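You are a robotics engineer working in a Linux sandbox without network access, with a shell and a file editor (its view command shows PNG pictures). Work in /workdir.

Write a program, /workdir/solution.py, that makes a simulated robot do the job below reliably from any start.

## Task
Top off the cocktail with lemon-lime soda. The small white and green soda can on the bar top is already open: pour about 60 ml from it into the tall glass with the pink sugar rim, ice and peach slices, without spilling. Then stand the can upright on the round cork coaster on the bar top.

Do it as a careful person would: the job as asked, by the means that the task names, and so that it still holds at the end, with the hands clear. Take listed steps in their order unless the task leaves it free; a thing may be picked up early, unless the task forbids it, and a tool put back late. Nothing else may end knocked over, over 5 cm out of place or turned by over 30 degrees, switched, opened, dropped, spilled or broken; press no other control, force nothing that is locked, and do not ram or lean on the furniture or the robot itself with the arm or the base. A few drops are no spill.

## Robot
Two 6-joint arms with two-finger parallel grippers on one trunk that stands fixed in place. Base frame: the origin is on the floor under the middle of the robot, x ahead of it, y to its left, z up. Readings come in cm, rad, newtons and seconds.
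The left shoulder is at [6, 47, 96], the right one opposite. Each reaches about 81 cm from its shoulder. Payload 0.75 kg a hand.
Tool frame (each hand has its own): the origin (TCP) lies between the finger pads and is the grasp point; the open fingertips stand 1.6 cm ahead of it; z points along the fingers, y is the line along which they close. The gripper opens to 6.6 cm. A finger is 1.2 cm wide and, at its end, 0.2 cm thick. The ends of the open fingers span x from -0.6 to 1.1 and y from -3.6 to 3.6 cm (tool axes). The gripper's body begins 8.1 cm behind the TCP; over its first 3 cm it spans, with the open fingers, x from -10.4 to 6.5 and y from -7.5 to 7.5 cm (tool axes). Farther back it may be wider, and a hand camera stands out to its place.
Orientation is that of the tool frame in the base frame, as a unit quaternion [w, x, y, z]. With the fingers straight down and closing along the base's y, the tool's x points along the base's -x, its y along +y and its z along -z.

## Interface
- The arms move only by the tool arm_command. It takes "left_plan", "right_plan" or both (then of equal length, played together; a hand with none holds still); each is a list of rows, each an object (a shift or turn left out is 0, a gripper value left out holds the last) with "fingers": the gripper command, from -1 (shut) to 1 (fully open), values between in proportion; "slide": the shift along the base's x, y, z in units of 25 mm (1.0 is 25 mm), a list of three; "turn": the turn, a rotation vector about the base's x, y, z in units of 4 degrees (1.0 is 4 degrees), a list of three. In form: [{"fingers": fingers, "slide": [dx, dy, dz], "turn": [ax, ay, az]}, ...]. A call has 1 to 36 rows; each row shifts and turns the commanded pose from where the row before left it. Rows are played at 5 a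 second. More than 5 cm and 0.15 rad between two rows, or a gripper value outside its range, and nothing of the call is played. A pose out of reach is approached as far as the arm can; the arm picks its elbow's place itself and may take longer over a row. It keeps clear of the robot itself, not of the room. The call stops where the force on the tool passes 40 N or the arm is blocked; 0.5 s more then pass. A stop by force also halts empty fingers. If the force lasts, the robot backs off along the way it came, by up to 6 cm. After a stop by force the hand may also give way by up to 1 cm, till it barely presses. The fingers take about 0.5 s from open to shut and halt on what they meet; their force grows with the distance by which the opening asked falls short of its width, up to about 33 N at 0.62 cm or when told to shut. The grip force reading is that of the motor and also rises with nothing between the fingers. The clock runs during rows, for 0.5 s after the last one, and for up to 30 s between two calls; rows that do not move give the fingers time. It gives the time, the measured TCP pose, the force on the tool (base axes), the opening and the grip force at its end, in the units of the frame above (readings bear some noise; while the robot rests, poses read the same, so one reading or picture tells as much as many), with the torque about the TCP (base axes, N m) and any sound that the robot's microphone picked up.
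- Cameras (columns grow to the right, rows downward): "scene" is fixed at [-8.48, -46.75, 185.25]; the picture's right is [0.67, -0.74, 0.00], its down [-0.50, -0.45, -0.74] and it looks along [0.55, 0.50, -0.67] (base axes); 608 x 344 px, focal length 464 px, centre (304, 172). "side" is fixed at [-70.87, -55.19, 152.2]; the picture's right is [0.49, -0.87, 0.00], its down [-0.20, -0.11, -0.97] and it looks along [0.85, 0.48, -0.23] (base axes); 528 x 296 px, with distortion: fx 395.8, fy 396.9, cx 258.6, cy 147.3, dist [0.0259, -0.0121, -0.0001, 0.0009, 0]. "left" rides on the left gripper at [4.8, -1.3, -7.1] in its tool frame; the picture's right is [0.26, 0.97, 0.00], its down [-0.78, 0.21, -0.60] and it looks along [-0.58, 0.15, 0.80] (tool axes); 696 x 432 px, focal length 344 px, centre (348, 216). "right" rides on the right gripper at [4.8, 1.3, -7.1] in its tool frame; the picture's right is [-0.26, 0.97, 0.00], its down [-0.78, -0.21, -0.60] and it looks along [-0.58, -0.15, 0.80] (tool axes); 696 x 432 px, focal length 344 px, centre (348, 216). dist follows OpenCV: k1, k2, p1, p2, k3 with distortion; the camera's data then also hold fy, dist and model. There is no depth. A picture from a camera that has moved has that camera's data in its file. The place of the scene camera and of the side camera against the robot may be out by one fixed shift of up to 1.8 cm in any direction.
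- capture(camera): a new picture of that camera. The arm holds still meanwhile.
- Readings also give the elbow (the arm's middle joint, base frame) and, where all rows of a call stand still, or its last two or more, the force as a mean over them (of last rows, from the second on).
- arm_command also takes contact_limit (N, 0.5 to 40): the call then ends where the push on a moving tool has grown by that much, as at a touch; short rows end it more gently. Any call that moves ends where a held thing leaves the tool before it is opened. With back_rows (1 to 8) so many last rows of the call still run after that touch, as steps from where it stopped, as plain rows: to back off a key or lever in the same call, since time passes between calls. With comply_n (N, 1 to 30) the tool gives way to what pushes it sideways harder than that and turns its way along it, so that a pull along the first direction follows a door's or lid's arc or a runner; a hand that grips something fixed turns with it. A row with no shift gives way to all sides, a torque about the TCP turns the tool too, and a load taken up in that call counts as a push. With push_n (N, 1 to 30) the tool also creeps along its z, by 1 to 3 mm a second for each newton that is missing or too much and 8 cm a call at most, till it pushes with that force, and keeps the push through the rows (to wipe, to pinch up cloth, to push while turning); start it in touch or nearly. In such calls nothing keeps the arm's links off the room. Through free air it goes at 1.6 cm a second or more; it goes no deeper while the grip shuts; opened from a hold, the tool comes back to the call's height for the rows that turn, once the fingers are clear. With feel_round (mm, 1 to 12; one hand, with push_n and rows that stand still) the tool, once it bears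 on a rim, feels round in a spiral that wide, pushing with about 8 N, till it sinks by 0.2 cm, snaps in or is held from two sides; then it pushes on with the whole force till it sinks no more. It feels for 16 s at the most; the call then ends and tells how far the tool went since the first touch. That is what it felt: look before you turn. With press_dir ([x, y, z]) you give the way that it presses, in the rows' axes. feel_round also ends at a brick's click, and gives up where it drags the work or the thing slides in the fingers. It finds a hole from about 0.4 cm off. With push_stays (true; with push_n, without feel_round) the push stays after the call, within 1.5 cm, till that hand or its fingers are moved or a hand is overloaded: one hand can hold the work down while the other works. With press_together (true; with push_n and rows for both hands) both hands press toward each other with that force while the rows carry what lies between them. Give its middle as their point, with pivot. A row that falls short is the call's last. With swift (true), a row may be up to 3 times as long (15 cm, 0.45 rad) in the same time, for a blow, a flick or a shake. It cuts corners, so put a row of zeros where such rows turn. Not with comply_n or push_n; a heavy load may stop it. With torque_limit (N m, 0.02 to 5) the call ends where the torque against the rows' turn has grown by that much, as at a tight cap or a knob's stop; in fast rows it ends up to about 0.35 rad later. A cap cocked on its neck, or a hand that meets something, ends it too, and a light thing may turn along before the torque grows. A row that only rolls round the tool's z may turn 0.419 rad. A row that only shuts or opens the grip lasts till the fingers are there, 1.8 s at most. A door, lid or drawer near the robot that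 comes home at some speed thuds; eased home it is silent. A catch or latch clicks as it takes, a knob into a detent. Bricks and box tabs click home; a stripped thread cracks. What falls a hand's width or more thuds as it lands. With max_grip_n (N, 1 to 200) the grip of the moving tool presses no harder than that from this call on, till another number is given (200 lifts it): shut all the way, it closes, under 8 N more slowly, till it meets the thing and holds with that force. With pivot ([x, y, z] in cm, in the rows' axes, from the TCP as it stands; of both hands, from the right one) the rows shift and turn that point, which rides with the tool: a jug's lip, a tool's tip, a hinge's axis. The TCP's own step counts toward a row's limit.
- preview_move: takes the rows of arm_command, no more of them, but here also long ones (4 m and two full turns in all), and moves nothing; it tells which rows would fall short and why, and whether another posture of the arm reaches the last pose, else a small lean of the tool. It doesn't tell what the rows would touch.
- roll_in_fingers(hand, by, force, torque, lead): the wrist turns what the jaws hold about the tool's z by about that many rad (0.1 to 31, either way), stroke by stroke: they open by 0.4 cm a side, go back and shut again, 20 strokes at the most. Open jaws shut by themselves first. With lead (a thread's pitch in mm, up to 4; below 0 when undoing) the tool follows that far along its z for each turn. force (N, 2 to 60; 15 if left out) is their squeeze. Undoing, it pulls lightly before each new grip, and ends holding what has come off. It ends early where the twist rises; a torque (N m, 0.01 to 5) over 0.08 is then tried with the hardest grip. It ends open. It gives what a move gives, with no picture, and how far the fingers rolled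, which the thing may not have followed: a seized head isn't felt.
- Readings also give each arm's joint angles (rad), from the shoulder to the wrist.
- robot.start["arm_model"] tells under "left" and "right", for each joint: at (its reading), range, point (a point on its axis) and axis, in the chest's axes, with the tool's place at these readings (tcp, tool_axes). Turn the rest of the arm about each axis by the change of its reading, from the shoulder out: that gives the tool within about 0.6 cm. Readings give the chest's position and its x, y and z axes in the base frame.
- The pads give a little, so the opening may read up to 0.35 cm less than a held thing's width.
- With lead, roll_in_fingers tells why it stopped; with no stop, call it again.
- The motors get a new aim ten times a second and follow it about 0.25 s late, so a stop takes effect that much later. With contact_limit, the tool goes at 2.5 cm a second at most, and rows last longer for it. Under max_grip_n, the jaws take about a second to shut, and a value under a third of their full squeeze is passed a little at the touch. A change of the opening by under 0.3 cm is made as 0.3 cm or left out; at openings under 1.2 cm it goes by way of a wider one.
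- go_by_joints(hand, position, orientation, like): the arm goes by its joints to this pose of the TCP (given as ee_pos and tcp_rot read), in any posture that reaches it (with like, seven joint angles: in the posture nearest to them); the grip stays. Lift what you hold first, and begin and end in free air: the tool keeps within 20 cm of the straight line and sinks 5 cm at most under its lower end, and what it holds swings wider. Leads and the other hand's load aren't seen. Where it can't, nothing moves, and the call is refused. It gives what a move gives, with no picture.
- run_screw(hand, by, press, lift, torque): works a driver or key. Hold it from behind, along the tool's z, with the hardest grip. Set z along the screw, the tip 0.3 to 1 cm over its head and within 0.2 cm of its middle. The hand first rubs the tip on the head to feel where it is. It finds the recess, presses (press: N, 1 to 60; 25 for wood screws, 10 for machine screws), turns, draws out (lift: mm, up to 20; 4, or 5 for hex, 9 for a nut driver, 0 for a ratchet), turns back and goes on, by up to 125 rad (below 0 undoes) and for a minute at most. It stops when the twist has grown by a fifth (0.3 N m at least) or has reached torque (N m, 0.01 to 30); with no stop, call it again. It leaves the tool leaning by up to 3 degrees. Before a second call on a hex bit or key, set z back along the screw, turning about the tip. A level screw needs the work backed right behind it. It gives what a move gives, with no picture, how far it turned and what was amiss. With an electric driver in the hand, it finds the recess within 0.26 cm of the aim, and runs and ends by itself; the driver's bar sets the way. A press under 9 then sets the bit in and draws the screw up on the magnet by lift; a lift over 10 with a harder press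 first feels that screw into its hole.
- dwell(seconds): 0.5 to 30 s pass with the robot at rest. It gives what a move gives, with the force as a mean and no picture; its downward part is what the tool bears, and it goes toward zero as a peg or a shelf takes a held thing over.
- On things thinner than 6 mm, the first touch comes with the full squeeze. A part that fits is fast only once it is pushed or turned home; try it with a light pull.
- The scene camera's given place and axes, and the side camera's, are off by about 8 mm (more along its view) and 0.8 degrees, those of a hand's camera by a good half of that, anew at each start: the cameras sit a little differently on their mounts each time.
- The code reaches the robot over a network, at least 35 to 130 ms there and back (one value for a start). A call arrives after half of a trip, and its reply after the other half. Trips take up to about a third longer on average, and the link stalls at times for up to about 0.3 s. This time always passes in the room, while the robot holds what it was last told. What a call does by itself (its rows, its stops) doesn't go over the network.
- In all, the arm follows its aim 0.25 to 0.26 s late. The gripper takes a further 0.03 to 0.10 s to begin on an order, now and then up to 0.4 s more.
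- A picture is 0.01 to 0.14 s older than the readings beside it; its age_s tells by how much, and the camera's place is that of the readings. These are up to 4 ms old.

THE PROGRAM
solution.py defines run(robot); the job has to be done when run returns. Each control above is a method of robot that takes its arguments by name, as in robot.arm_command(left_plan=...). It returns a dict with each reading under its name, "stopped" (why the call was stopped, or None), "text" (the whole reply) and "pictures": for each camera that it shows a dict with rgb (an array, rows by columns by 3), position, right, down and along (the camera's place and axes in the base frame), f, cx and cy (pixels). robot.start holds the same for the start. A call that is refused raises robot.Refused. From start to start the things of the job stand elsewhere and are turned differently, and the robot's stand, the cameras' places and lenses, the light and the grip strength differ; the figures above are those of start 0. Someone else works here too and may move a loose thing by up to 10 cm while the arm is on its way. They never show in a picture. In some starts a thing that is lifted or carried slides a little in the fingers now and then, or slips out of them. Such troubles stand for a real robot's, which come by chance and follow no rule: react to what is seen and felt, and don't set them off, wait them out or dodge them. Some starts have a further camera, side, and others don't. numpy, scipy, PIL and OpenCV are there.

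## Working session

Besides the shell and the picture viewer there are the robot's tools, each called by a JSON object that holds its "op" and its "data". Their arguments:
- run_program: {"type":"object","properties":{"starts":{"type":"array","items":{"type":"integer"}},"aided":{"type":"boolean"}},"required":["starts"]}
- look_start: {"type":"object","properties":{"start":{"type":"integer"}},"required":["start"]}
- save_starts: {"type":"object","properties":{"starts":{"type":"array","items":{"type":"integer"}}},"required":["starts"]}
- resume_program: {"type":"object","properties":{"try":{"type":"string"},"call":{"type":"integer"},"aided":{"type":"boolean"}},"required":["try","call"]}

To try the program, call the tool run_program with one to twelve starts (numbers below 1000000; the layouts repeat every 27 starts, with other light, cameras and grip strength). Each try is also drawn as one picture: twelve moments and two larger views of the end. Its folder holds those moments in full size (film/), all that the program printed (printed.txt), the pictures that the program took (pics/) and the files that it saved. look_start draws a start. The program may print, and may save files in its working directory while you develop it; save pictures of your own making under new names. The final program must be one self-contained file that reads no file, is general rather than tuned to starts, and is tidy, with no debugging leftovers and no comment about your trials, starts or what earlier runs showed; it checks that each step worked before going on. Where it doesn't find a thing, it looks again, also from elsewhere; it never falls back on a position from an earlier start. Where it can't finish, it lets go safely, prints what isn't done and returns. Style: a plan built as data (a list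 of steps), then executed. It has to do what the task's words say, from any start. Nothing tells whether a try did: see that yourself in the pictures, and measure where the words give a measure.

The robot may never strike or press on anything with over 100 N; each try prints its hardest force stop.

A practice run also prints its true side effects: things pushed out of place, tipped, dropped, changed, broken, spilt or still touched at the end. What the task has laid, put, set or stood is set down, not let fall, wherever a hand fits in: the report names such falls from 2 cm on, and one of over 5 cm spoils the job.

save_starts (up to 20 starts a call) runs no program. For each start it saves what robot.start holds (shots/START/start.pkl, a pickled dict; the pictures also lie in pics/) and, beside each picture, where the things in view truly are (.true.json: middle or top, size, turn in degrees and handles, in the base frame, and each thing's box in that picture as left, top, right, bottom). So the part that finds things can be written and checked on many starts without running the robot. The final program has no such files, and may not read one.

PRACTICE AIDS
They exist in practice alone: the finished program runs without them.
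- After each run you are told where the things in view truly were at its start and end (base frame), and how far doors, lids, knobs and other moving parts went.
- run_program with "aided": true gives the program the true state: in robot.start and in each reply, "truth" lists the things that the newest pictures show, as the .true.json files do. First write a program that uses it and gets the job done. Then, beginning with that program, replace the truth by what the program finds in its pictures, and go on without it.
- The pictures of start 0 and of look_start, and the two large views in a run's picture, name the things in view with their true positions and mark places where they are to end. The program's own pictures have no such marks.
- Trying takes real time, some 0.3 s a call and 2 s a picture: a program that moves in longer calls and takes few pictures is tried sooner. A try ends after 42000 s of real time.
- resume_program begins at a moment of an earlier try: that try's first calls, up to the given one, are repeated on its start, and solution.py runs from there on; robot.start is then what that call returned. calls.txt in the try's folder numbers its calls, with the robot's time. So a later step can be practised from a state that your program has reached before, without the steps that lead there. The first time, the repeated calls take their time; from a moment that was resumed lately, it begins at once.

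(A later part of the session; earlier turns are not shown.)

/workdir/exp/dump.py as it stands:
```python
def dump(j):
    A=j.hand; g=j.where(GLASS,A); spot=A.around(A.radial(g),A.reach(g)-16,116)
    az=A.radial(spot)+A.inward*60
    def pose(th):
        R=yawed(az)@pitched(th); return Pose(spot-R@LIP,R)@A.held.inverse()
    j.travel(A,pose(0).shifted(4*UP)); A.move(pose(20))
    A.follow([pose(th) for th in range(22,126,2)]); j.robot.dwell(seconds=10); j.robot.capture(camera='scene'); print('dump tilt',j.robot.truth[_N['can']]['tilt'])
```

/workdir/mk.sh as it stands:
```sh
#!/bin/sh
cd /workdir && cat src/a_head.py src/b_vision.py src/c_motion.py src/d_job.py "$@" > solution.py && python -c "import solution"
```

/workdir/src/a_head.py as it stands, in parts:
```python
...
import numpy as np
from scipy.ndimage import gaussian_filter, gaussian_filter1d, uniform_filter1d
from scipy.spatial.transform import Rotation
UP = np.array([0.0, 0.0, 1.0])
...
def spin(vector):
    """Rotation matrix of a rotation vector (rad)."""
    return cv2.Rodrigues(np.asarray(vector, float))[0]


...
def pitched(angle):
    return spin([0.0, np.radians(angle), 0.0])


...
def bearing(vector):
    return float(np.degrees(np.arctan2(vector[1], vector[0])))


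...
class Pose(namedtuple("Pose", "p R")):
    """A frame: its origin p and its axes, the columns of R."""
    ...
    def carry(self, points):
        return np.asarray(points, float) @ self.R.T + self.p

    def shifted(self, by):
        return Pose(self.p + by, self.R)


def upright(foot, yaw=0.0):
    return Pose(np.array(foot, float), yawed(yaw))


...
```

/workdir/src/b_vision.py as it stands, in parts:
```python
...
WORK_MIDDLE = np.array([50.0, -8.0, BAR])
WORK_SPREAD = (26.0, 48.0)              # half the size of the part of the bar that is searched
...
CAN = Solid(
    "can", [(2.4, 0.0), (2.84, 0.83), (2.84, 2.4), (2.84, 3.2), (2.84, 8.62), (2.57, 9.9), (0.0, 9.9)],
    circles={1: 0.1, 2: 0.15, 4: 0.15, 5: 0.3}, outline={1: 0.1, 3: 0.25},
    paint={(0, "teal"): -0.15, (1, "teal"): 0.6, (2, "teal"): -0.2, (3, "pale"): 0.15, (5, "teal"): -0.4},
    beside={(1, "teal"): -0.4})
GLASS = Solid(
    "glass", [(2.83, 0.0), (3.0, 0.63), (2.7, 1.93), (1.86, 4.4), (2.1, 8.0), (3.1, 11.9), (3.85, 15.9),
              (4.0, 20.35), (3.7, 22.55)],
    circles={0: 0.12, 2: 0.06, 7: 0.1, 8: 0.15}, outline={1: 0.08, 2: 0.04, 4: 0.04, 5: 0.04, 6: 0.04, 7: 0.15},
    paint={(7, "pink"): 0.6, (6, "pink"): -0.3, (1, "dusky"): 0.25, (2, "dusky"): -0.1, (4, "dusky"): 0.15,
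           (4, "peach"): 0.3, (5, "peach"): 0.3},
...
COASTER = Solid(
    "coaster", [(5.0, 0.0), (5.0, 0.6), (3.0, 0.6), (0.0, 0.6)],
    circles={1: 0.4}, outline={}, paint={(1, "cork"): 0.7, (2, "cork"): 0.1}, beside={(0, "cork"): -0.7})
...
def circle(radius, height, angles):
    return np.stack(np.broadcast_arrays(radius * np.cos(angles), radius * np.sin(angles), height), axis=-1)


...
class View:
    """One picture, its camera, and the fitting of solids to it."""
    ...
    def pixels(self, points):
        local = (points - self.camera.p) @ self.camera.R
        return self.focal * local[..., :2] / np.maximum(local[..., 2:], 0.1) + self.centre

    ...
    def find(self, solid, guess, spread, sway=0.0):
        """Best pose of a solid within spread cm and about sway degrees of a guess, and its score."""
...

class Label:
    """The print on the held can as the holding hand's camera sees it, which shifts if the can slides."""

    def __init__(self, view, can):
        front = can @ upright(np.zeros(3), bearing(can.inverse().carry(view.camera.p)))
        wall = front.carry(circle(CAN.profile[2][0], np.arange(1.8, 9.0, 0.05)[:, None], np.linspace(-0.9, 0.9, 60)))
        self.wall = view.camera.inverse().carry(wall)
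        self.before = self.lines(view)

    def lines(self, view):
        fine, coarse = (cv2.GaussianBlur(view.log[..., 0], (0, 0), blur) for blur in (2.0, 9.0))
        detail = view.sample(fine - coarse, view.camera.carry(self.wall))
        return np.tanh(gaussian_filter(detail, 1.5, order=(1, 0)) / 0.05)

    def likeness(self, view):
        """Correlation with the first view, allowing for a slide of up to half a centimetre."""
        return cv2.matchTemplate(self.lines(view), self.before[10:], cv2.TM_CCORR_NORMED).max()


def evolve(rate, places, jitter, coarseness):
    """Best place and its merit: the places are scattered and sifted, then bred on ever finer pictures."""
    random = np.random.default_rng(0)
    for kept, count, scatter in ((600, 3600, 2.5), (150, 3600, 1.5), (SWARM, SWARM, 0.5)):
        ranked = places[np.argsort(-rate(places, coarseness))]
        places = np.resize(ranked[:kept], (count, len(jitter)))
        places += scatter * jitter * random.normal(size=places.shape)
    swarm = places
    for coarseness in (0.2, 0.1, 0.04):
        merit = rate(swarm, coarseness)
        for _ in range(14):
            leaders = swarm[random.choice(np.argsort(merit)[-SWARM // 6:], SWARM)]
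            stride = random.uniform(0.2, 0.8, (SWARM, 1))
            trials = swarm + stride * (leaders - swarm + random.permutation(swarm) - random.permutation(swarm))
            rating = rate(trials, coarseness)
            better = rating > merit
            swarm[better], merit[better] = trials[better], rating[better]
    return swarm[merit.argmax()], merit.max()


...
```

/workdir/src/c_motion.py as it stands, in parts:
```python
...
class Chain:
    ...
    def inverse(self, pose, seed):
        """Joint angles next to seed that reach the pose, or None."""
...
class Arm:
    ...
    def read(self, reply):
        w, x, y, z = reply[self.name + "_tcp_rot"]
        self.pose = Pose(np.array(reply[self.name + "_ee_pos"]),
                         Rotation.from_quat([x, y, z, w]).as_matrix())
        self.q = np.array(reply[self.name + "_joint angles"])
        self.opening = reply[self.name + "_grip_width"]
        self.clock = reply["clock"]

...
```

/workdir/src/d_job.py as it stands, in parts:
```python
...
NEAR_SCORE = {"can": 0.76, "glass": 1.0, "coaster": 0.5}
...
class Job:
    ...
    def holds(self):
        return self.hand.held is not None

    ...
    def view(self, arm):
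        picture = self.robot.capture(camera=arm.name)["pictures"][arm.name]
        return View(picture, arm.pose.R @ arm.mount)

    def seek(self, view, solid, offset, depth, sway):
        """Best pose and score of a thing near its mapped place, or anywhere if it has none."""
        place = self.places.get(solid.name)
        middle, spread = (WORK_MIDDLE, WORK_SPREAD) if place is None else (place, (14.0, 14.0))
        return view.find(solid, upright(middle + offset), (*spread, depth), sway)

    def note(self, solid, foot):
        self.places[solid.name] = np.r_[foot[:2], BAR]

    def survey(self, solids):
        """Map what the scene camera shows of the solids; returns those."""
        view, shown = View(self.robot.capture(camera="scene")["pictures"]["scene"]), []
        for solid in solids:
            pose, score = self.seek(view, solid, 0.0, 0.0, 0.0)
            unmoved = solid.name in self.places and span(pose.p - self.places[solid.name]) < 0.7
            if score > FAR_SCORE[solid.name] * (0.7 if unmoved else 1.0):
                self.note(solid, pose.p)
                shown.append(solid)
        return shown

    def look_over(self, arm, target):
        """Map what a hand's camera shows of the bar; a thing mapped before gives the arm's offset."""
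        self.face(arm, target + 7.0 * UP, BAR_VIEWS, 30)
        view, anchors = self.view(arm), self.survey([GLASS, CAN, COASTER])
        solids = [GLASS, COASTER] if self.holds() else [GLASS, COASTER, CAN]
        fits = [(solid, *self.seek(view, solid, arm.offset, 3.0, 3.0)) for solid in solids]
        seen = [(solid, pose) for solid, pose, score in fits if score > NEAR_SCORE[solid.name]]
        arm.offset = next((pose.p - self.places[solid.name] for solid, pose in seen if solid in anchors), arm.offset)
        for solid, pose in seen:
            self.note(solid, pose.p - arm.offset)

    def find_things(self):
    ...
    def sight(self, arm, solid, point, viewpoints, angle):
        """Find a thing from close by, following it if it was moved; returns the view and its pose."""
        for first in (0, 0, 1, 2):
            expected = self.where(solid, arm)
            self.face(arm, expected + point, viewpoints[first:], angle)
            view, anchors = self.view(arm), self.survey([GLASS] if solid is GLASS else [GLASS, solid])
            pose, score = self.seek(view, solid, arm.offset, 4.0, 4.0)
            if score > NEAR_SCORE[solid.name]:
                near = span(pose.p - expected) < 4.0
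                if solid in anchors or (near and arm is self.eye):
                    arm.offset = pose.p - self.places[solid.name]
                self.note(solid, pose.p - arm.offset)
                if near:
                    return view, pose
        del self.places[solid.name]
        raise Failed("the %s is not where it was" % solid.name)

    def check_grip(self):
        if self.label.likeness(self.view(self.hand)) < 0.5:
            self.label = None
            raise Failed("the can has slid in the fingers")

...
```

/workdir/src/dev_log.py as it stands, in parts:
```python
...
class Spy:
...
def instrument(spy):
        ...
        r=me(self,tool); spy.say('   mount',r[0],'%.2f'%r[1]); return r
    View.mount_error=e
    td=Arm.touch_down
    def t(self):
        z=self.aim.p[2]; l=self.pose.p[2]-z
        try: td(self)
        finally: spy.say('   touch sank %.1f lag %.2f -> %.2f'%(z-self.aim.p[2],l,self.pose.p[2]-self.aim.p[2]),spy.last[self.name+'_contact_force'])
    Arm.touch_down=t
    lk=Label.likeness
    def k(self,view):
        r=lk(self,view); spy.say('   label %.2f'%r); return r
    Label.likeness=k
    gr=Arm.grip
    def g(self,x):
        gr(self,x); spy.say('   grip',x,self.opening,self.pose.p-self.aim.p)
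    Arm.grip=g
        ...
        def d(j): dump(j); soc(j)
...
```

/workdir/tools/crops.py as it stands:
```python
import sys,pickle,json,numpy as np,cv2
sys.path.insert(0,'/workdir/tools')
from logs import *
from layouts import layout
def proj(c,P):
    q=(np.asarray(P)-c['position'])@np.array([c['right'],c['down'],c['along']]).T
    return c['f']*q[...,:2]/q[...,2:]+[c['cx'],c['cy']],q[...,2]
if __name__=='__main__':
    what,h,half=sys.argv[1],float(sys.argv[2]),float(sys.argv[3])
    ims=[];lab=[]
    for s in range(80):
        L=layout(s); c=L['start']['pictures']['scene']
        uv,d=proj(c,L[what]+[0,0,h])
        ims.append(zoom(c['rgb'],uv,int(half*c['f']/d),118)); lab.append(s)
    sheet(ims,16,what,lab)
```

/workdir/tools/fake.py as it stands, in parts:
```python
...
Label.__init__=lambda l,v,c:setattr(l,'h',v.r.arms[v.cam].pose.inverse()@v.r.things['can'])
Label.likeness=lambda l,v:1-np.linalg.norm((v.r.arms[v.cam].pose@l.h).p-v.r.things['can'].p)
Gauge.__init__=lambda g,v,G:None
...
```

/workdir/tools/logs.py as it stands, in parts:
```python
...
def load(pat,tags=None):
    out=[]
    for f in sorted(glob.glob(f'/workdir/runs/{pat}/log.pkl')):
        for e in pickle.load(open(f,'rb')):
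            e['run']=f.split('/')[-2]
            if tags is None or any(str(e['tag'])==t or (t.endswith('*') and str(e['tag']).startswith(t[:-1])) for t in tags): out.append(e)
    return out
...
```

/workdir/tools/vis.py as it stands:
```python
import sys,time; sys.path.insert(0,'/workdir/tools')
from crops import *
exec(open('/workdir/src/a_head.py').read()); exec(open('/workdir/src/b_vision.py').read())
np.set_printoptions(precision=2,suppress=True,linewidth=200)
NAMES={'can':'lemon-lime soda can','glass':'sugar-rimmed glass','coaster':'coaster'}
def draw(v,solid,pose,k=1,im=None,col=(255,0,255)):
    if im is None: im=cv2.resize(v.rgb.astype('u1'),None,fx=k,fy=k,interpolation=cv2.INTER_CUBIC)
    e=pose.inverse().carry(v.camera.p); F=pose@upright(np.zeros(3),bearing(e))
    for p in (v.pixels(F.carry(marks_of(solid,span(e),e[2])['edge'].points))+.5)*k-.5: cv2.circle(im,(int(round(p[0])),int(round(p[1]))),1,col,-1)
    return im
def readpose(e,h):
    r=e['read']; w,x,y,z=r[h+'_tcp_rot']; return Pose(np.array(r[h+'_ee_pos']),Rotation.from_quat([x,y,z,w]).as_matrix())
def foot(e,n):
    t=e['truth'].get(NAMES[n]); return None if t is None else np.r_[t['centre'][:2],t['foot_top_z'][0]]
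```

View /workdir/view/a.png

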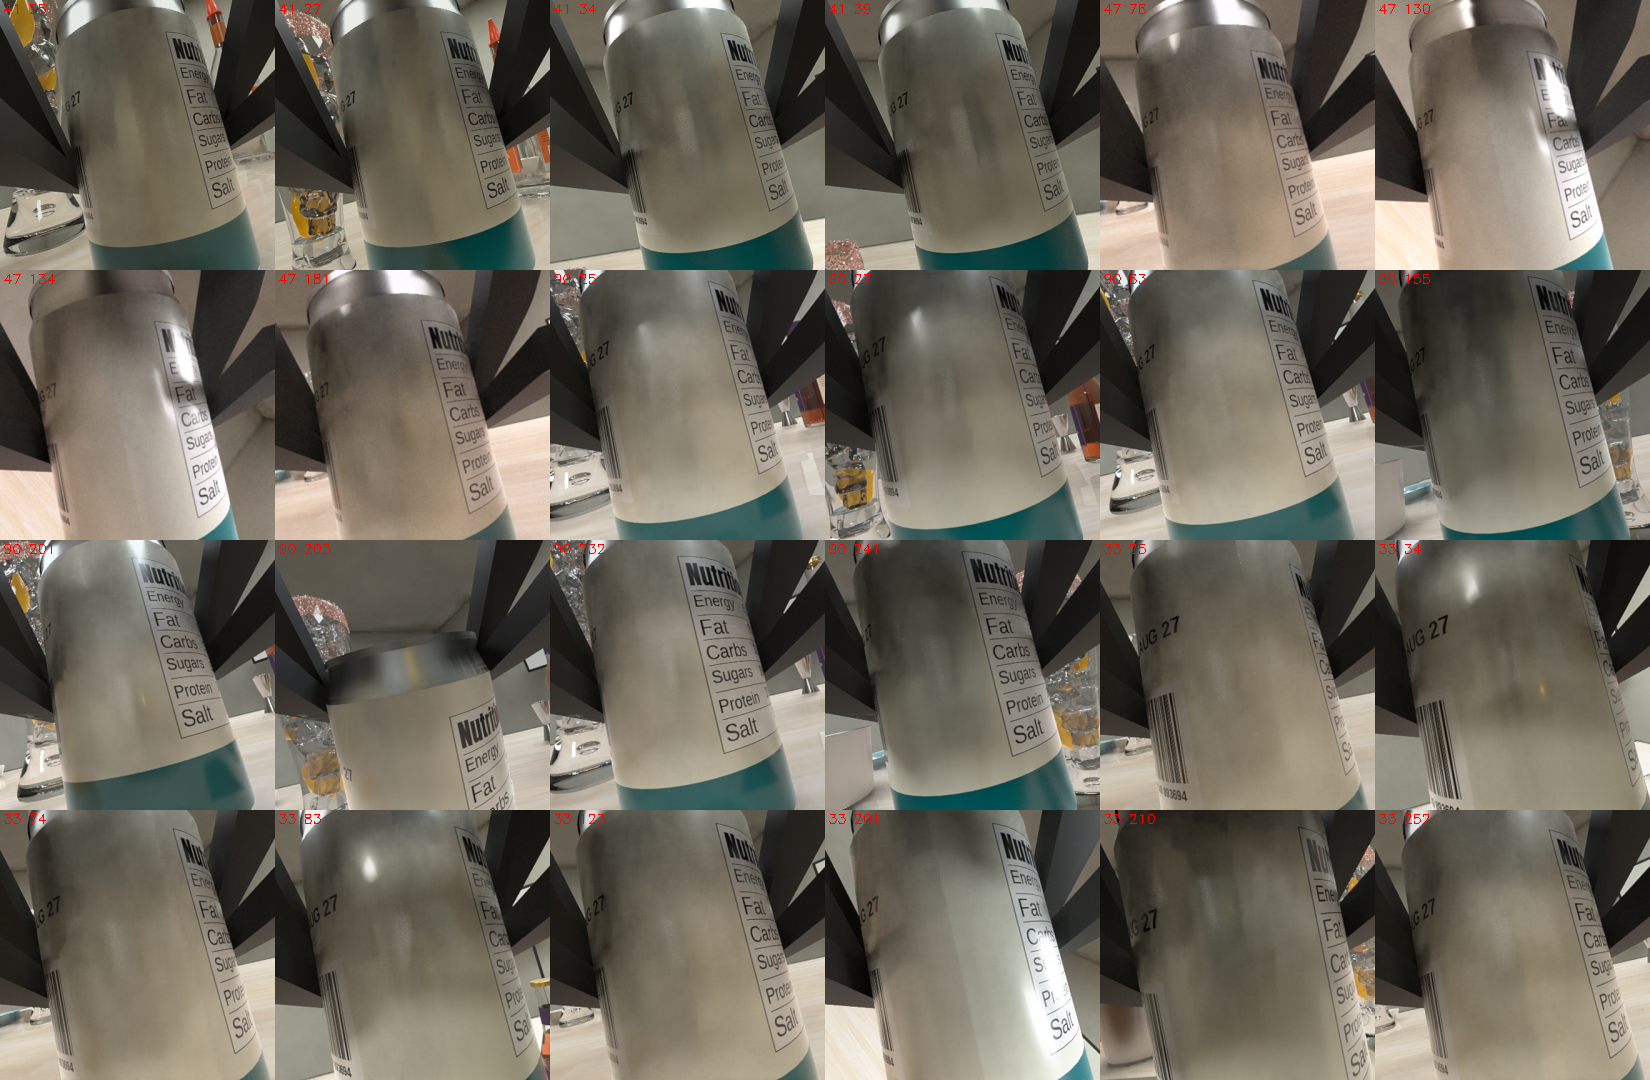

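```bash
cd /workdir/tools && cat logs.py && cat > mk_lab.py <<'EOF'
from vis import *
import pickle
D=[]
cur=None
for e in load('02[56]*',['own']):
    if e['cam']=='scene': continue
    n=e['notes']; T=readpose(e,e['cam']); v=View(e['pic'],T.R@n['mount']); H=Pose(*n['held'])
    if cur is None or cur['run']!=e['run']:
        cur=dict(run=e['run'],ref=e['pic']['rgb'],refv=(v.log[...,0],tuple(v.camera),v.focal,v.centre),can=tuple(T@H),views=[]); D.append(cur); continue
    t=e['truth'].get(NAMES['can'])
    cur['views'].append(dict(n=e['n'],log=v.log[...,0],rgb=e['pic']['rgb'],h=n['h']-5.3,pos=t and T.inverse().carry(t['centre']),tilt=t and t['tilt']))
import re
for run in sorted(glob.glob('/workdir/runs/027*')):
    r=run.split('/')[-1]; txt=open(run+'/dev.txt').read()
    labs=set(int(x) for x in re.findall(r'^(\d+) +label',txt,re.M))
    es=list(load(r)); last=None
    for e in es:
        if e['cam']=='scene': continue
        if e['tag']=='grasp' and e['fits']: last=e
        T=readpose(e,e['cam']); t=e['truth'].get(NAMES['can'])
        if e['tag']=='take_can' and e['n'] not in labs:
            f=last['fits'][-1]; L=readpose(last,last['cam']); mount=L.R.T@(f[-1][0]-np.array(last['pic']['position']))
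            v=View(e['pic'],T.R@mount); held=T.inverse()@Pose(*f[1]); held=held.shifted([0,-held.carry(5.3*UP)[1],0])
            cur=dict(run=r,ref=e['pic']['rgb'],refv=(v.log[...,0],tuple(v.camera),v.focal,v.centre),can=tuple(T@held),views=[],cam=e['cam'],pos=T.inverse().carry(t['centre']),n=e['n']); D.append(cur)
        elif e['n'] in labs and e['cam']==cur.get('cam'):
            v=View(e['pic']); cur['views'].append(dict(n=e['n'],log=v.log[...,0],rgb=e['pic']['rgb'],h=None,pos=t and T.inverse().carry(t['centre']),tilt=t and t['tilt']))
pickle.dump(D,open('/tmp/lab.pkl','wb')); print([(d['run'],len(d['views'])) for d in D])
EOF
sed -i '1a import glob' mk_lab.py; python mk_lab.py
```

```text
import pickle,glob,numpy as np,cv2
def load(pat,tags=None):
    out=[]
    for f in sorted(glob.glob(f'/workdir/runs/{pat}/log.pkl')):
        for e in pickle.load(open(f,'rb')):
            e['run']=f.split('/')[-2]
            if tags is None or any(str(e['tag'])==t or (t.endswith('*') and str(e['tag']).startswith(t[:-1])) for t in tags): out.append(e)
    return out
def sheet(ims,cols,out,labels=None):
    ims=[np.ascontiguousarray(i) for i in ims]
    if labels:
        for i,l in zip(ims,labels): cv2.putText(i,str(l),(3,13),0,0.45,(255,0,0),1)
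    ims+= [ims[0]*0]*(-len(ims)%cols)
    cv2.imwrite(f'/workdir/view/{out}.png',np.vstack([np.hstack(ims[i:i+cols]) for i in range(0,len(ims),cols)])[:,:,::-1])
def zoom(im,c,half,size):
    return cv2.resize(cv2.getRectSubPix(np.ascontiguousarray(im),(2*half,2*half),(float(c[0]),float(c[1]))),(size,size),interpolation=cv2.INTER_CUBIC)
[('025_start30', 0), ('025_start39', 2), ('025_start44', 2), ('026_start35', 11), ('026_start41', 11), ('026_start42', 11), ('026_start47', 9), ('027_start33', 2), ('027_start33', 2), ('027_start33', 20), ('027_start33', 4), ('027_start41', 3), ('027_start41', 1), ('027_start46', 22), ('027_start47', 1), ('027_start47', 14), ('027_start47', 20), ('027_start8', 21), ('027_start90', 1), ('027_start90', 22), ('027_start90', 1), ('027_start90', 2), ('027_start90', 4)]
```

```bash
cd /workdir/tools && cat > t_lab.py <<'EOF'
from vis import *
import pickle
D=pickle.load(open('/tmp/lab.pkl','rb'))
def px(P,f,c): return (f*P[...,:2]/np.maximum(P[...,2:],.1)+c).astype('f4')
def variant(d,blurs,s,padv,padh,depths,tips=(0,),tanh=0.05):
    log,cam,f,c=d['refv']; cam=Pose(*cam); can=Pose(*d['can'])
    front=can@upright(np.zeros(3),bearing(can.inverse().carry(cam.p)))
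    F=cam.inverse()@front
    W=circle(2.84,np.arange(1.0,9.8,0.05)[:,None],np.linspace(-1.1,1.1,72))
    def lines(det,dep,tip=0):
        P=F.carry((W-5.3*UP)@pitched(tip).T+5.3*UP+[dep,0,0]); x=cv2.remap(det,px(P,f,c),None,cv2.INTER_LINEAR)
        return np.tanh(gaussian_filter(x,s,order=(1,0))/tanh)
    def det(l): return cv2.GaussianBlur(l,(0,0),blurs[0])-cv2.GaussianBlur(l,(0,0),blurs[1])
    T=lines(det(log),0)[padv:-padv,padh:-padh]; out=[]
    for v in d['views']:
        x=det(v['log']); out.append(max(cv2.matchTemplate(lines(x,dep,tip),T,cv2.TM_CCORR_NORMED).max() for dep in depths for tip in tips))
    return out
for name,args in dict(A=((2,9),1.5,16,7,(0,)),B=((2,9),1.5,16,7,(-.4,0,.4,.8)),C=((3,14),2.5,16,7,(-.4,0,.4,.8)),D=((2,9),1.5,16,7,(-.4,0,.4,.8),(-6,0,6))).items():
    print('==',name)
    for d in D:
        if not d['views']: continue
        o=variant(d,*args)
        if d['run'][:3]!='027': print(d['run'],' '.join('%.1f:%.2f'%(v['h'],x) for v,x in zip(d['views'],o)))
        else: print(d['run'],'min %.2f@%d'%(min(o),d['views'][np.argmin(o)]['n']),'last %.2f'%o[-1],end=' | ')
    print()
EOF
python t_lab.py
```

```text
== A
025_start39 0.0:0.92 1.5:0.28
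025_start44 0.0:0.96 1.5:0.18
026_start35 0.0:0.96 0.0:0.95 0.0:0.91 0.8:0.47 0.8:0.48 1.8:0.15 1.8:0.14 2.8:0.15 2.8:0.13 4.1:0.09 4.1:0.12
026_start41 0.0:0.24 0.0:0.24 0.0:0.26 0.8:0.63 0.8:0.63 1.8:0.30 1.8:0.31 2.8:0.14 2.8:0.14 4.1:0.14 4.1:0.16
026_start42 0.0:0.97 0.0:0.94 0.0:0.88 0.8:0.50 0.8:0.50 1.8:0.22 1.8:0.21 2.8:0.09 2.8:0.11 4.1:0.13 4.1:0.13
026_start47 0.0:0.11 0.8:0.43 0.8:0.43 1.8:0.12 1.8:0.18 2.8:0.12 2.8:0.15 4.1:0.12 4.1:0.09
027_start33 min 0.15@34 last 0.15 | 027_start33 min 0.30@83 last 0.30 | 027_start33 min 0.19@210 last 0.19 | 027_start33 min 0.88@267 last 0.88 | 027_start41 min 0.52@39 last 0.52 | 027_start41 min 0.97@82 last 0.97 | 027_start46 min 0.77@121 last 0.87 | 027_start47 min 0.95@51 last 0.95 | 027_start47 min 0.39@134 last 0.39 | 027_start47 min 0.65@227 last 0.80 | 027_start8 min 0.80@90 last 0.85 | 027_start90 min 0.44@27 last 0.44 | 027_start90 min 0.49@159 last 0.49 | 027_start90 min 0.11@203 last 0.11 | 027_start90 min 0.42@241 last 0.42 | 027_start90 min 0.87@298 last 0.90 | 
== B
025_start39 0.0:0.92 1.5:0.28
025_start44 0.0:0.96 1.5:0.18
026_start35 0.0:0.96 0.0:0.95 0.0:0.91 0.8:0.47 0.8:0.48 1.8:0.15 1.8:0.14 2.8:0.18 2.8:0.19 4.1:0.09 4.1:0.14
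026_start41 0.0:0.24 0.0:0.24 0.0:0.26 0.8:0.63 0.8:0.63 1.8:0.30 1.8:0.31 2.8:0.14 2.8:0.20 4.1:0.14 4.1:0.16
026_start42 0.0:0.97 0.0:0.94 0.0:0.88 0.8:0.50 0.8:0.50 1.8:0.22 1.8:0.21 2.8:0.20 2.8:0.20 4.1:0.18 4.1:0.19
026_start47 0.0:0.15 0.8:0.43 0.8:0.43 1.8:0.15 1.8:0.18 2.8:0.13 2.8:0.15 4.1:0.15 4.1:0.15
027_start33 min 0.66@34 last 0.66 | 027_start33 min 0.40@83 last 0.40 | 027_start33 min 0.26@210 last 0.26 | 027_start33 min 0.88@267 last 0.88 | 027_start41 min 0.52@39 last 0.52 | 027_start41 min 0.97@82 last 0.97 | 027_start46 min 0.77@121 last 0.87 | 027_start47 min 0.95@51 last 0.95 | 027_start47 min 0.39@134 last 0.39 | 027_start47 min 0.65@227 last 0.80 | 027_start8 min 0.80@90 last 0.85 | 027_start90 min 0.51@27 last 0.51 | 027_start90 min 0.51@159 last 0.51 | 027_start90 min 0.14@203 last 0.14 | 027_start90 min 0.45@241 last 0.45 | 027_start90 min 0.87@298 last 0.90 | 
== C
025_start39 0.0:0.92 1.5:0.19
025_start44 0.0:0.95 1.5:0.21
026_start35 0.0:0.98 0.0:0.95 0.0:0.93 0.8:0.50 0.8:0.52 1.8:0.18 1.8:0.17 2.8:0.21 2.8:0.21 4.1:0.13 4.1:0.15
026_start41 0.0:0.36 0.0:0.34 0.0:0.39 0.8:0.72 0.8:0.72 1.8:0.27 1.8:0.28 2.8:0.24 2.8:0.32 4.1:0.21 4.1:0.21
026_start42 0.0:0.97 0.0:0.95 0.0:0.84 0.8:0.61 0.8:0.62 1.8:0.34 1.8:0.36 2.8:0.27 2.8:0.27 4.1:0.25 4.1:0.26
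026_start47 0.0:0.26 0.8:0.43 0.8:0.41 1.8:0.27 1.8:0.23 2.8:0.19 2.8:0.24 4.1:0.20 4.1:0.18
027_start33 min 0.69@34 last 0.69 | 027_start33 min 0.60@83 last 0.60 | 027_start33 min 0.33@210 last 0.33 | 027_start33 min 0.85@267 last 0.85 | 027_start41 min 0.67@34 last 0.69 | 027_start41 min 0.97@82 last 0.97 | 027_start46 min 0.77@77 last 0.92 | 027_start47 min 0.95@51 last 0.95 | 027_start47 min 0.41@134 last 0.41 | 027_start47 min 0.59@211 last 0.88 | 027_start8 min 0.82@50 last 0.87 | 027_start90 min 0.60@27 last 0.60 | 027_start90 min 0.56@159 last 0.56 | 027_start90 min 0.16@203 last 0.16 | 027_start90 min 0.60@241 last 0.60 | 027_start90 min 0.86@298 last 0.89 | 
== D
025_start39 0.0:0.92 1.5:0.31
025_start44 0.0:0.96 1.5:0.18
026_start35 0.0:0.96 0.0:0.95 0.0:0.91 0.8:0.47 0.8:0.48 1.8:0.20 1.8:0.19 2.8:0.19 2.8:0.19 4.1:0.15 4.1:0.18
026_start41 0.0:0.24 0.0:0.24 0.0:0.26 0.8:0.66 0.8:0.67 1.8:0.30 1.8:0.31 2.8:0.20 2.8:0.20 4.1:0.17 4.1:0.16
026_start42 0.0:0.97 0.0:0.94 0.0:0.88 0.8:0.55 0.8:0.54 1.8:0.25 1.8:0.25 2.8:0.20 2.8:0.21 4.1:0.18 4.1:0.19
026_start47 0.0:0.17 0.8:0.43 0.8:0.43 1.8:0.23 1.8:0.20 2.8:0.17 2.8:0.17 4.1:0.15 4.1:0.16
027_start33 min 0.66@34 last 0.66 | 027_start33 min 0.46@83 last 0.46 | 027_start33 min 0.43@210 last 0.43 | 027_start33 min 0.88@267 last 0.88 | 027_start41 min 0.52@39 last 0.52 | 027_start41 min 0.97@82 last 0.97 | 027_start46 min 0.77@121 last 0.87 | 027_start47 min 0.95@51 last 0.95 | 027_start47 min 0.43@134 last 0.43 | 027_start47 min 0.65@227 last 0.80 | 027_start8 min 0.80@90 last 0.85 | 027_start90 min 0.53@27 last 0.53 | 027_start90 min 0.59@155 last 0.59 | 027_start90 min 0.17@203 last 0.17 | 027_start90 min 0.49@241 last 0.49 | 027_start90 min 0.87@298 last 0.90 | 
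```

```bash
cd /workdir/tools && sed -i "s/cur\['views'\].append(dict(n=e\['n'\],/cur['views'].append(dict(pic=e['pic'],n=e['n'],/" mk_lab.py && python mk_lab.py >/dev/null && cat > t_lab2.py <<'EOF'
from vis import *
import pickle
D=pickle.load(open('/tmp/lab.pkl','rb'))
NECK=CAN._replace(circles={4:.6,5:.4},outline={},paint={},beside={})
NECK2=CAN._replace(circles={4:1.},outline={},paint={},beside={})
for name,S in dict(A=NECK,B=NECK2).items():
    print('==',name)
    for d in D:
        if not d['views']: continue
        cam=Pose(*d['refv'][1]); can=Pose(*d['can']); o=[]; z=[]
        for v in d['views']:
            V=View(v['pic']); V.camera=cam
            p,s=V.find(S,can.shifted(-3.2*UP),(1.2,1.2,1.8),8.); o.append(s); z.append((can.p-p.p)[2])
        if d['run'][:3]!='027': print(d['run'],' '.join('%.1f:%.2f(%.1f)'%(v['h'],x,y) for v,x,y in zip(d['views'],o,z)))
        else: print(d['run'],'max %.2f@%d (%.1f)'%(max(o),d['views'][np.argmax(o)]['n'],z[np.argmax(o)]),'med %.2f'%np.median(o),end=' | ')
    print()
EOF
time python t_lab2.py
```

```text
== A
025_start39 0.0:0.23(1.6) 1.5:0.31(4.5)
025_start44 0.0:0.25(1.7) 1.5:0.47(1.6)
026_start35 0.0:0.24(1.4) 0.0:0.32(2.5) 0.0:0.23(1.5) 0.8:0.32(1.7) 0.8:0.34(1.7) 1.8:0.49(1.4) 1.8:0.52(1.6) 2.8:0.56(2.8) 2.8:0.65(2.7) 4.1:0.29(4.1) 4.1:0.29(4.1)
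026_start41 0.0:0.64(1.9) 0.0:0.66(1.8) 0.0:0.62(1.8) 0.8:0.34(2.0) 0.8:0.33(2.3) 1.8:0.44(3.0) 1.8:0.42(2.9) 2.8:0.47(3.9) 2.8:0.40(4.1) 4.1:0.28(4.8) 4.1:0.25(4.9)
026_start42 0.0:0.43(2.0) 0.0:0.46(1.9) 0.0:0.39(1.9) 0.8:0.36(1.9) 0.8:0.32(2.1) 1.8:0.40(3.1) 1.8:0.37(3.0) 2.8:0.46(2.7) 2.8:0.46(2.7) 4.1:0.36(4.8) 4.1:0.26(4.9)
026_start47 0.0:0.56(2.0) 0.8:0.16(1.4) 0.8:0.16(1.5) 1.8:0.55(1.5) 1.8:0.61(1.7) 2.8:0.30(2.5) 2.8:0.46(2.6) 4.1:0.23(4.4) 4.1:0.24(4.8)
027_start33 max 0.27@34 (1.8) med 0.21 | 027_start33 max 0.25@83 (2.4) med 0.22 | 027_start33 max 0.28@141 (1.6) med 0.21 | 027_start33 max 0.23@267 (1.7) med 0.20 | 027_start41 max 0.26@39 (1.9) med 0.23 | 027_start41 max 0.18@82 (1.7) med 0.18 | 027_start46 max 0.28@121 (1.8) med 0.23 | 027_start47 max 0.16@51 (1.8) med 0.16 | 027_start47 max 0.26@94 (1.5) med 0.21 | 027_start47 max 0.28@203 (1.7) med 0.21 | 027_start8 max 0.47@90 (3.2) med 0.35 | 027_start90 max 0.26@27 (1.4) med 0.26 | 027_start90 max 0.28@78 (1.6) med 0.20 | 027_start90 max 0.30@203 (4.1) med 0.30 | 027_start90 max 0.24@241 (1.7) med 0.24 | 027_start90 max 0.29@304 (1.8) med 0.26 | 
== B
025_start39 0.0:0.30(1.7) 1.5:0.41(4.8)
025_start44 0.0:0.39(2.0) 1.5:0.58(1.7)
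026_start35 0.0:0.40(1.6) 0.0:0.37(1.5) 0.0:0.40(1.6) 0.8:0.40(4.0) 0.8:0.38(4.1) 1.8:0.55(1.5) 1.8:0.34(4.6) 2.8:0.68(1.4) 2.8:0.65(1.4) 4.1:0.54(4.5) 4.1:0.39(2.6)
026_start41 0.0:0.72(1.6) 0.0:0.59(1.7) 0.0:0.52(1.6) 0.8:0.43(4.0) 0.8:0.43(2.2) 1.8:0.47(1.7) 1.8:0.44(3.0) 2.8:0.74(2.6) 2.8:0.64(2.7) 4.1:0.36(3.7) 4.1:0.36(2.9)
026_start42 0.0:0.49(4.2) 0.0:0.53(1.8) 0.0:0.51(1.9) 0.8:0.45(3.0) 0.8:0.50(1.6) 1.8:0.55(3.0) 1.8:0.56(3.1) 2.8:0.59(2.7) 2.8:0.55(2.7) 4.1:0.36(4.7) 4.1:0.36(3.6)
026_start47 0.0:0.64(1.9) 0.8:0.32(3.7) 0.8:0.30(3.8) 1.8:0.58(1.4) 1.8:0.51(1.4) 2.8:0.40(1.4) 2.8:0.37(2.9) 4.1:0.51(2.9) 4.1:0.42(3.7)
027_start33 max 0.29@34 (1.9) med 0.27 | 027_start33 max 0.30@83 (1.8) med 0.29 | 027_start33 max 0.47@145 (1.4) med 0.32 | 027_start33 max 0.29@254 (1.8) med 0.23 | 027_start41 max 0.48@34 (4.9) med 0.29 | 027_start41 max 0.27@82 (4.7) med 0.27 | 027_start46 max 0.45@125 (1.7) med 0.32 | 027_start47 max 0.25@51 (1.8) med 0.25 | 027_start47 max 0.36@94 (1.6) med 0.23 | 027_start47 max 0.38@199 (1.7) med 0.26 | 027_start8 max 0.49@90 (3.1) med 0.45 | 027_start90 max 0.45@27 (4.7) med 0.45 | 027_start90 max 0.33@78 (1.9) med 0.28 | 027_start90 max 0.33@203 (2.7) med 0.33 | 027_start90 max 0.38@234 (4.7) med 0.37 | 027_start90 max 0.34@291 (3.7) med 0.32 | 
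real	1m30.660s
user	1m20.108s
sys	0m5.119s
```

```bash
cd /workdir/tools && cat > t_lab3.py <<'EOF'
from vis import *
import pickle
D=pickle.load(open('/tmp/lab.pkl','rb'))
sift=cv2.SIFT_create(contrastThreshold=0.02)
def feats(log,mask):
    x=cv2.GaussianBlur(log,(0,0),0.7)-cv2.GaussianBlur(log,(0,0),12)
    k,d=sift.detectAndCompute(np.clip(128+200*x,0,255).astype('u1'),mask)
    return np.array([p.pt for p in k]),d
for d in D:
    if not d['views']: continue
    log,cam,f,c=d['refv']; cam=Pose(*cam); can=Pose(*d['can'])
    front=can@upright(np.zeros(3),bearing(can.inverse().carry(cam.p)))
    P=(cam.inverse()@front).carry(circle(2.84,np.arange(2,9,.5)[:,None],np.linspace(-.9,.9,12))).reshape(-1,3); u=f*P[:,:2]/P[:,2:]+c
    mask=cv2.fillConvexPoly(np.zeros(log.shape,'u1'),cv2.convexHull(u.astype('i4')),255)
    p0,d0=feats(log,mask); o=[]
    for v in d['views']:
        p1,d1=feats(v['log'],None)
        m=[a for a,b in cv2.BFMatcher().knnMatch(d0,d1,k=2) if a.distance<.7*b.distance]
        s=np.array([np.linalg.norm(p1[a.trainIdx]-p0[a.queryIdx]) for a in m])*6.5/f
        o.append((len(m),np.median(s) if len(m) else 9))
    if d['run'][:3]!='027': print(d['run'],len(p0),' '.join('%.1f:%d/%.1f'%(v['h'],*x) for v,x in zip(d['views'],o)))
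    else: print(d['run'],len(p0),'least',min(x[0] for x in o),'largest %.1f'%max(x[1] for x in o),'last %d/%.1f'%o[-1])
EOF
time python t_lab3.py
```

```text
025_start39 511 0.0:184/0.0 1.5:142/1.5
025_start44 460 0.0:274/0.0 1.5:108/1.8
026_start35 239 0.0:126/0.0 0.0:136/0.0 0.0:93/0.0 0.8:59/0.9 0.8:60/0.9 1.8:57/1.7 1.8:51/1.7 2.8:12/3.4 2.8:22/3.4 4.1:15/4.3 4.1:17/4.2
026_start41 751 0.0:267/2.7 0.0:248/2.7 0.0:260/2.7 0.8:395/1.0 0.8:400/1.0 1.8:329/1.9 1.8:328/2.0 2.8:189/4.2 2.8:186/4.2 4.1:41/6.2 4.1:53/6.2
026_start42 923 0.0:515/0.0 0.0:497/0.0 0.0:448/0.0 0.8:351/1.1 0.8:378/1.1 1.8:297/2.0 1.8:302/2.0 2.8:185/4.0 2.8:168/4.1 4.1:56/6.0 4.1:69/6.1
026_start47 670 0.0:31/1.2 0.8:37/1.0 0.8:27/1.0 1.8:23/1.5 1.8:20/1.9 2.8:13/0.9 2.8:10/1.2 4.1:3/4.5 4.1:3/0.8
027_start33 364 least 93 largest 0.3 last 93/0.3
027_start33 393 least 123 largest 0.2 last 123/0.2
027_start33 422 least 41 largest 1.2 last 41/1.2
027_start33 354 least 147 largest 0.0 last 163/0.0
027_start41 372 least 107 largest 0.2 last 116/0.2
027_start41 368 least 197 largest 0.0 last 197/0.0
027_start46 456 least 124 largest 0.0 last 228/0.0
027_start47 517 least 205 largest 0.0 last 205/0.0
027_start47 489 least 85 largest 0.3 last 85/0.3
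027_start47 515 least 104 largest 0.1 last 211/0.1
027_start8 453 least 102 largest 0.0 last 129/0.0
027_start90 433 least 142 largest 0.2 last 142/0.2
027_start90 415 least 111 largest 0.2 last 150/0.2
027_start90 530 least 24 largest 5.1 last 24/5.1
027_start90 567 least 234 largest 0.3 last 234/0.3
027_start90 529 least 269 largest 0.0 last 285/0.0
real	0m30.423s
user	0m23.502s
sys	0m3.843s
```

```bash
cd /workdir && python - <<'EOF'
import re
p='src/b_vision.py'; s=open(p).read()
a=s.index('class Label:'); b=s.index('def evolve(')
s=s[:a]+'''class Label:
    """The print on the held can as the holding hand's camera sees it, which shifts if the can slides."""

    def __init__(self, view, can):
        front = can @ upright(np.zeros(3), bearing(can.inverse().carry(view.camera.p)))
        wall = front.carry(circle(CAN.profile[2][0], np.linspace(2.0, 8.5, 9)[:, None], np.linspace(-0.9, 0.9, 9)))
        outline = cv2.convexHull(view.pixels(wall).reshape(-1, 2).astype(np.int32))
        self.scale = np.linalg.norm(wall - view.camera.p, axis=-1).mean() / view.focal
        self.spots, self.looks = self.features(view, cv2.fillConvexPoly(np.zeros(view.rgb.shape[:2], np.uint8), outline, 1))

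    @staticmethod
    def features(view, mask=None):
        fine, coarse = (cv2.GaussianBlur(view.log[..., 0], (0, 0), blur) for blur in (0.7, 12.0))
        detail = np.clip(128 + 200 * (fine - coarse), 0, 255).astype(np.uint8)
        return cv2.SIFT_create(contrastThreshold=0.02).detectAndCompute(detail, mask)

    def slide(self, view):
        """How far the print has moved since the first view; infinite if it is not found again."""
        spots, looks = self.features(view)
        shifts = [np.subtract(spots[best.trainIdx].pt, self.spots[best.queryIdx].pt)
                  for best, second in cv2.BFMatcher().knnMatch(self.looks, looks, k=2)
                  if best.distance < 0.7 * second.distance]
        return self.scale * np.median(np.linalg.norm(shifts, axis=1)) if len(shifts) >= 15 else np.inf


'''+s[b:]
open(p,'w').write(s)
p='src/a_head.py'; s=open(p).read()
s=s.replace('from scipy.ndimage import gaussian_filter, gaussian_filter1d','from scipy.ndimage import gaussian_filter1d'); open(p,'w').write(s)
p='src/d_job.py'; s=open(p).read()
s=s.replace('''        if self.label.likeness(self.view(self.hand)) < 0.5:''','''        if self.label.slide(self.view(self.hand)) > 1.2:''')
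s=s.replace('''    def seek(self, view, solid, offset, depth, sway):
        """Best pose and score of a thing near its mapped place, or anywhere if it has none."""
        place = self.places.get(solid.name)
        middle, spread = (WORK_MIDDLE, WORK_SPREAD) if place is None else (place, (14.0, 14.0))
        return view.find(solid, upright(middle + offset), (*spread, depth), sway)
''','''    def seek(self, view, solid, arm=None):
        """Best pose and score of a thing near its mapped place, or anywhere if it has none.
        An arm's camera is not quite where it is read, so its height and lean are left free."""
        place = self.places.get(solid.name)
        middle, spread, depth = (WORK_MIDDLE, WORK_SPREAD, 3.0) if place is None else (place, (14.0, 14.0), 8.0)
        if arm is None:
            return view.find(solid, upright(middle), (*spread, 0.0))
        return view.find(solid, upright(middle + arm.offset), (*spread, depth), 4.0)
''')
s=s.replace('self.seek(view, solid, 0.0, 0.0, 0.0)','self.seek(view, solid)')
s=s.replace('self.seek(view, solid, arm.offset, 4.0, 4.0)','self.seek(view, solid, arm)')
s=s.replace('''        solids = [GLASS, COASTER] if self.holds() else [GLASS, COASTER, CAN]
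        fits = [(solid, *self.seek(view, solid, arm.offset, 3.0, 3.0)) for solid in solids]
        seen = [(solid, pose) for solid, pose, score in fits if score > NEAR_SCORE[solid.name]]
        arm.offset = next((pose.p - self.places[solid.name] for solid, pose in seen if solid in anchors), arm.offset)
        for solid, pose in seen:
            self.note(solid, pose.p - arm.offset)
''','''        for solid in [GLASS, COASTER] if self.holds() else [GLASS, CAN, COASTER]:
            pose, score = self.seek(view, solid, arm)
            if score > NEAR_SCORE[solid.name]:
                if solid in anchors:
                    arm.offset, anchors = pose.p - self.places[solid.name], []
                self.note(solid, pose.p - arm.offset)
''')
open(p,'w').write(s)
p='src/dev_log.py'; s=open(p).read()
s=s.replace('lk=Label.likeness','lk=Label.slide').replace('Label.likeness=k','Label.slide=k'); open(p,'w').write(s)
p='tools/fake.py'; s=open(p).read()
s=s.replace('Label.likeness=lambda l,v:1-np','Label.slide=lambda l,v:np'); open(p,'w').write(s)
EOF
cat tools/t_scores.py; cat tools/t_stress.py; grep -h " left \| right " runs/02[1-7]*/dev.txt | awk '$3=="glass" && $4>1.0 {for(i=1;i<=NF;i++) if($i=="lean") print $(i+1)}' | sort -n | uniq -c
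```

```text
from vis import *
from collections import defaultdict
D=defaultdict(list)
for e in load(sys.argv[1]):
    for f in e['fits']:
        name,pose,sc,guess,spread,sway,cam=f; T=e['truth'].get(NAMES[name])
        P=Pose(*pose); h={'can':4.95,'glass':11.3,'coaster':.3}[name]
        ok=T is not None and np.linalg.norm(P.carry(h*UP)-T['centre'])<(6 if e['cam']=='scene' else 5.2)
        D[('scene' if e['cam']=='scene' else e['tag'],name,spread[0] if e['cam']!='scene' else 0,ok)].append(round(float(sc),2))
for k in sorted(D):
    v=sorted(D[k]); print(k,len(v),v[:9] if k[3] else v[::-1][:9],'median',v[len(v)//2])
from vis import *
SOL={'can':CAN,'glass':GLASS,'coaster':COASTER}
def find2(self, solid, guess, spread, sway=0.0, mode=1):
    middle = solid.profile[-1][1] / 2 * (mode!=4)
    def rate(places, coarseness):
        tips = places[:, 3:]
        axes = unit(guess.R[:, 2] + np.radians(sway) * tips @ guess.R[:, :2].T)
        feet = places[:, :3] + middle * (guess.R[:, 2] - axes)
        above = ((self.camera.p - feet) * axes).sum(axis=1, keepdims=True)
        front = self.camera.p - feet - above * axes
        marks = marks_of(solid, np.median(np.linalg.norm(front, axis=1)), np.median(above))
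        frames = np.stack([unit(front), np.cross(axes, unit(front)), axes], axis=1)
        stray = np.maximum(np.abs(places[:, :3] - guess.p) - spread, 0.0).sum(axis=1)
        return self.match(marks, feet, frames, coarseness) - stray - 0.01 * (tips ** 2).sum(axis=1)
    step = max(0.3, (np.prod(np.maximum(spread, 0.5)) / 1200) ** (1 / 3))
    places = np.pad(grid(guess.p, spread, step), ((0, 0), (0, 2)))
    rnd=np.random.default_rng(0); jit=np.r_[np.minimum(spread, step / 4), 0.5, 0.5]
    if mode==2: places[:,3:]=rnd.normal(size=(len(places),2))
    ranked=places[np.argsort(-rate(places, step / 3))]
    if mode in (3,4):
        places=np.repeat(ranked[:300],12,0); places+=rnd.normal(size=places.shape)*2*jit
        ranked=places[np.argsort(-rate(places, step / 4))]; jit=jit/2
    if mode==5:
        for keep,wide,co in ((600,2.5,3),(150,1.5,4)):
            places=np.resize(ranked[:keep],(3600,5))+rnd.normal(size=(3600,5))*wide*jit
            ranked=places[np.argsort(-rate(places, step / co))]
        jit=jit/2
    if mode==6:
        places=np.resize(ranked[:600],(7200,5))+rnd.normal(size=(7200,5))*2.4*jit
        ranked=places[np.argsort(-rate(places, step / 5))]; jit=jit/2
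    best, score = evolve(rate, ranked, jit)
    R=guess.R @ spin(np.radians(sway) * np.array([-best[4], best[3], 0.0]))
    return Pose(best[:3]+middle*(guess.R[:,2]-R[:,2]), R), score
if __name__=='__main__':
  part=int(sys.argv[1]); rnd=np.random.default_rng(part); seen={}; res=[]
  for e in load('023*'):
    if e['cam']=='scene': continue
    for f in e['fits']:
        name,pose,sc,guess,spread,sway,cam=f
        if spread[0]!=14 or sc<0.9 or name!=('glass','can')[part] or e['tag']=='look_over': continue
        v=View(e['pic']); cam=Pose(*cam); pose=Pose(*pose)
        for k in range(4):
            a=rnd.uniform(0,6.28); want=spin(np.radians(8)*np.array([np.cos(a),np.sin(a),0]))[:,2]
            ax=np.cross(pose.R[:,2],want); T=upright(pose.p)@Pose(np.zeros(3),spin(ax))@upright(-pose.p); v.camera=T@cam
            g=upright(pose.p+rnd.uniform(-1,1,3)*(9,9,3))
            r=[v.find(SOL[name],Pose(pose.p,T.R@pose.R),(1,1,1),1)[1]-.04]+[v.find(SOL[name],g,(14,14,4),4)[1]]
            res.append(r); print(e['run'],e['n'],name,np.array(r),flush=True)
  res=np.array(res); print('fails',(res<res.max(1,keepdims=True)-.08).sum(0),len(res),res.mean(0))
      3 0
     73 1
    181 2
    126 3
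    212 4
     52 5
     43 6
      2 7
      9 8
      2 9
```

```bash
cd /workdir/tools && cat > t_stress2.py <<'EOF'
from vis import *
SOL={'can':CAN,'glass':GLASS,'coaster':COASTER}
part=int(sys.argv[1]); rnd=np.random.default_rng(part); res={}
for e in load('027*')[part::2]:
    if e['cam']=='scene': continue
    for f in e['fits']:
        name,pose,sc,guess,spread,sway,cam=f
        if spread[0]!=14 or sc<{'can':.9,'glass':1.0,'coaster':.7}[name]: continue
        v=View(e['pic']); cam=Pose(*cam); pose=Pose(*pose)
        a=rnd.uniform(0,6.28); want=spin(np.radians(8)*np.array([np.cos(a),np.sin(a),0]))[:,2]
        ax=np.cross(pose.R[:,2],want); T=upright(pose.p)@Pose(np.zeros(3),spin(ax))@upright(-pose.p); v.camera=T@cam
        g=upright(pose.p+rnd.uniform(-1,1,3)*(9,9,7))
        p,s=v.find(SOL[name],g,(14,14,8),4)
        v.camera=cam; a=rnd.uniform(0,6.28); d=np.array([np.cos(a),np.sin(a),0]); d/=np.abs(d).max()
        q,s2=v.find(SOL[name],upright(pose.p+30*d),(14,14,8),4)
        res.setdefault((name,e['tag']),[]).append((sc-s,s,np.linalg.norm(p.p-pose.p),s2,e['n']))
for k,r in sorted(res.items()):
    r=np.array(r); print(k,len(r),'loss',np.sort(r[:,0])[::-1][:4],'low',np.sort(r[:,1])[:3],'dist',np.sort(r[:,2])[::-1][:4],'false',np.sort(r[:,3])[::-1][:4])
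EOF
time (python t_stress2.py 0 > /tmp/s0 & python t_stress2.py 1 > /tmp/s1; wait); cat /tmp/s0 /tmp/s1
```

```text
('can', 'look_over') 8 loss [0.04 0.04 0.04 0.03] low [1.01 1.05 1.07] dist [3.19 2.51 0.7  0.58] false [0.52 0.47 0.45 0.43]
('can', 'read_lid') 8 loss [0.04 0.04 0.04 0.04] low [1.   1.01 1.1 ] dist [0.11 0.07 0.06 0.05] false [0.44 0.44 0.42 0.42]
('coaster', 'look_over') 6 loss [0.04 0.03 0.02 0.02] low [0.88 0.89 0.92] dist [0.75 0.7  0.51 0.39] false [0.14 0.1  0.08 0.07]
('coaster', 'stand_on_coaster') 5 loss [0.04 0.03 0.03 0.03] low [0.89 0.89 0.9 ] dist [0.3  0.18 0.18 0.11] false [0.27 0.25 0.24 0.12]
('glass', 'line_up') 8 loss [0.04 0.04 0.04 0.03] low [1.13 1.18 1.21] dist [0.17 0.17 0.16 0.07] false [0.79 0.3  0.27 0.25]
('glass', 'look_over') 14 loss [0.04 0.04 0.04 0.04] low [1.   1.07 1.14] dist [0.21 0.21 0.19 0.19] false [0.9  0.83 0.77 0.43]
('can', 'look_over') 3 loss [0.04 0.04 0.03] low [1.03 1.11 1.14] dist [0.18 0.09 0.03] false [0.4  0.36 0.29]
('can', 'read_lid') 12 loss [0.04 0.04 0.04 0.04] low [0.99 1.03 1.03] dist [0.07 0.06 0.05 0.05] false [0.48 0.48 0.44 0.42]
('coaster', 'look_over') 4 loss [0.04 0.03 0.03 0.02] low [0.85 0.88 0.9 ] dist [0.64 0.43 0.12 0.06] false [0.23 0.15 0.11 0.1 ]
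('coaster', 'stand_on_coaster') 3 loss [0.04 0.02 0.01] low [0.9  0.91 0.93] dist [0.77 0.2  0.03] false [0.11 0.1  0.09]
('glass', 'line_up') 8 loss [0.04 0.04 0.03 0.03] low [1.19 1.21 1.21] dist [0.28 0.22 0.21 0.14] false [0.87 0.85 0.24 0.22]
('glass', 'look_over') 2 loss [0.03 0.03] low [1.12 1.21] dist [0.1  0.09] false [0.28 0.19]
real	2m14.865s
user	3m12.459s
sys	0m15.952s
```

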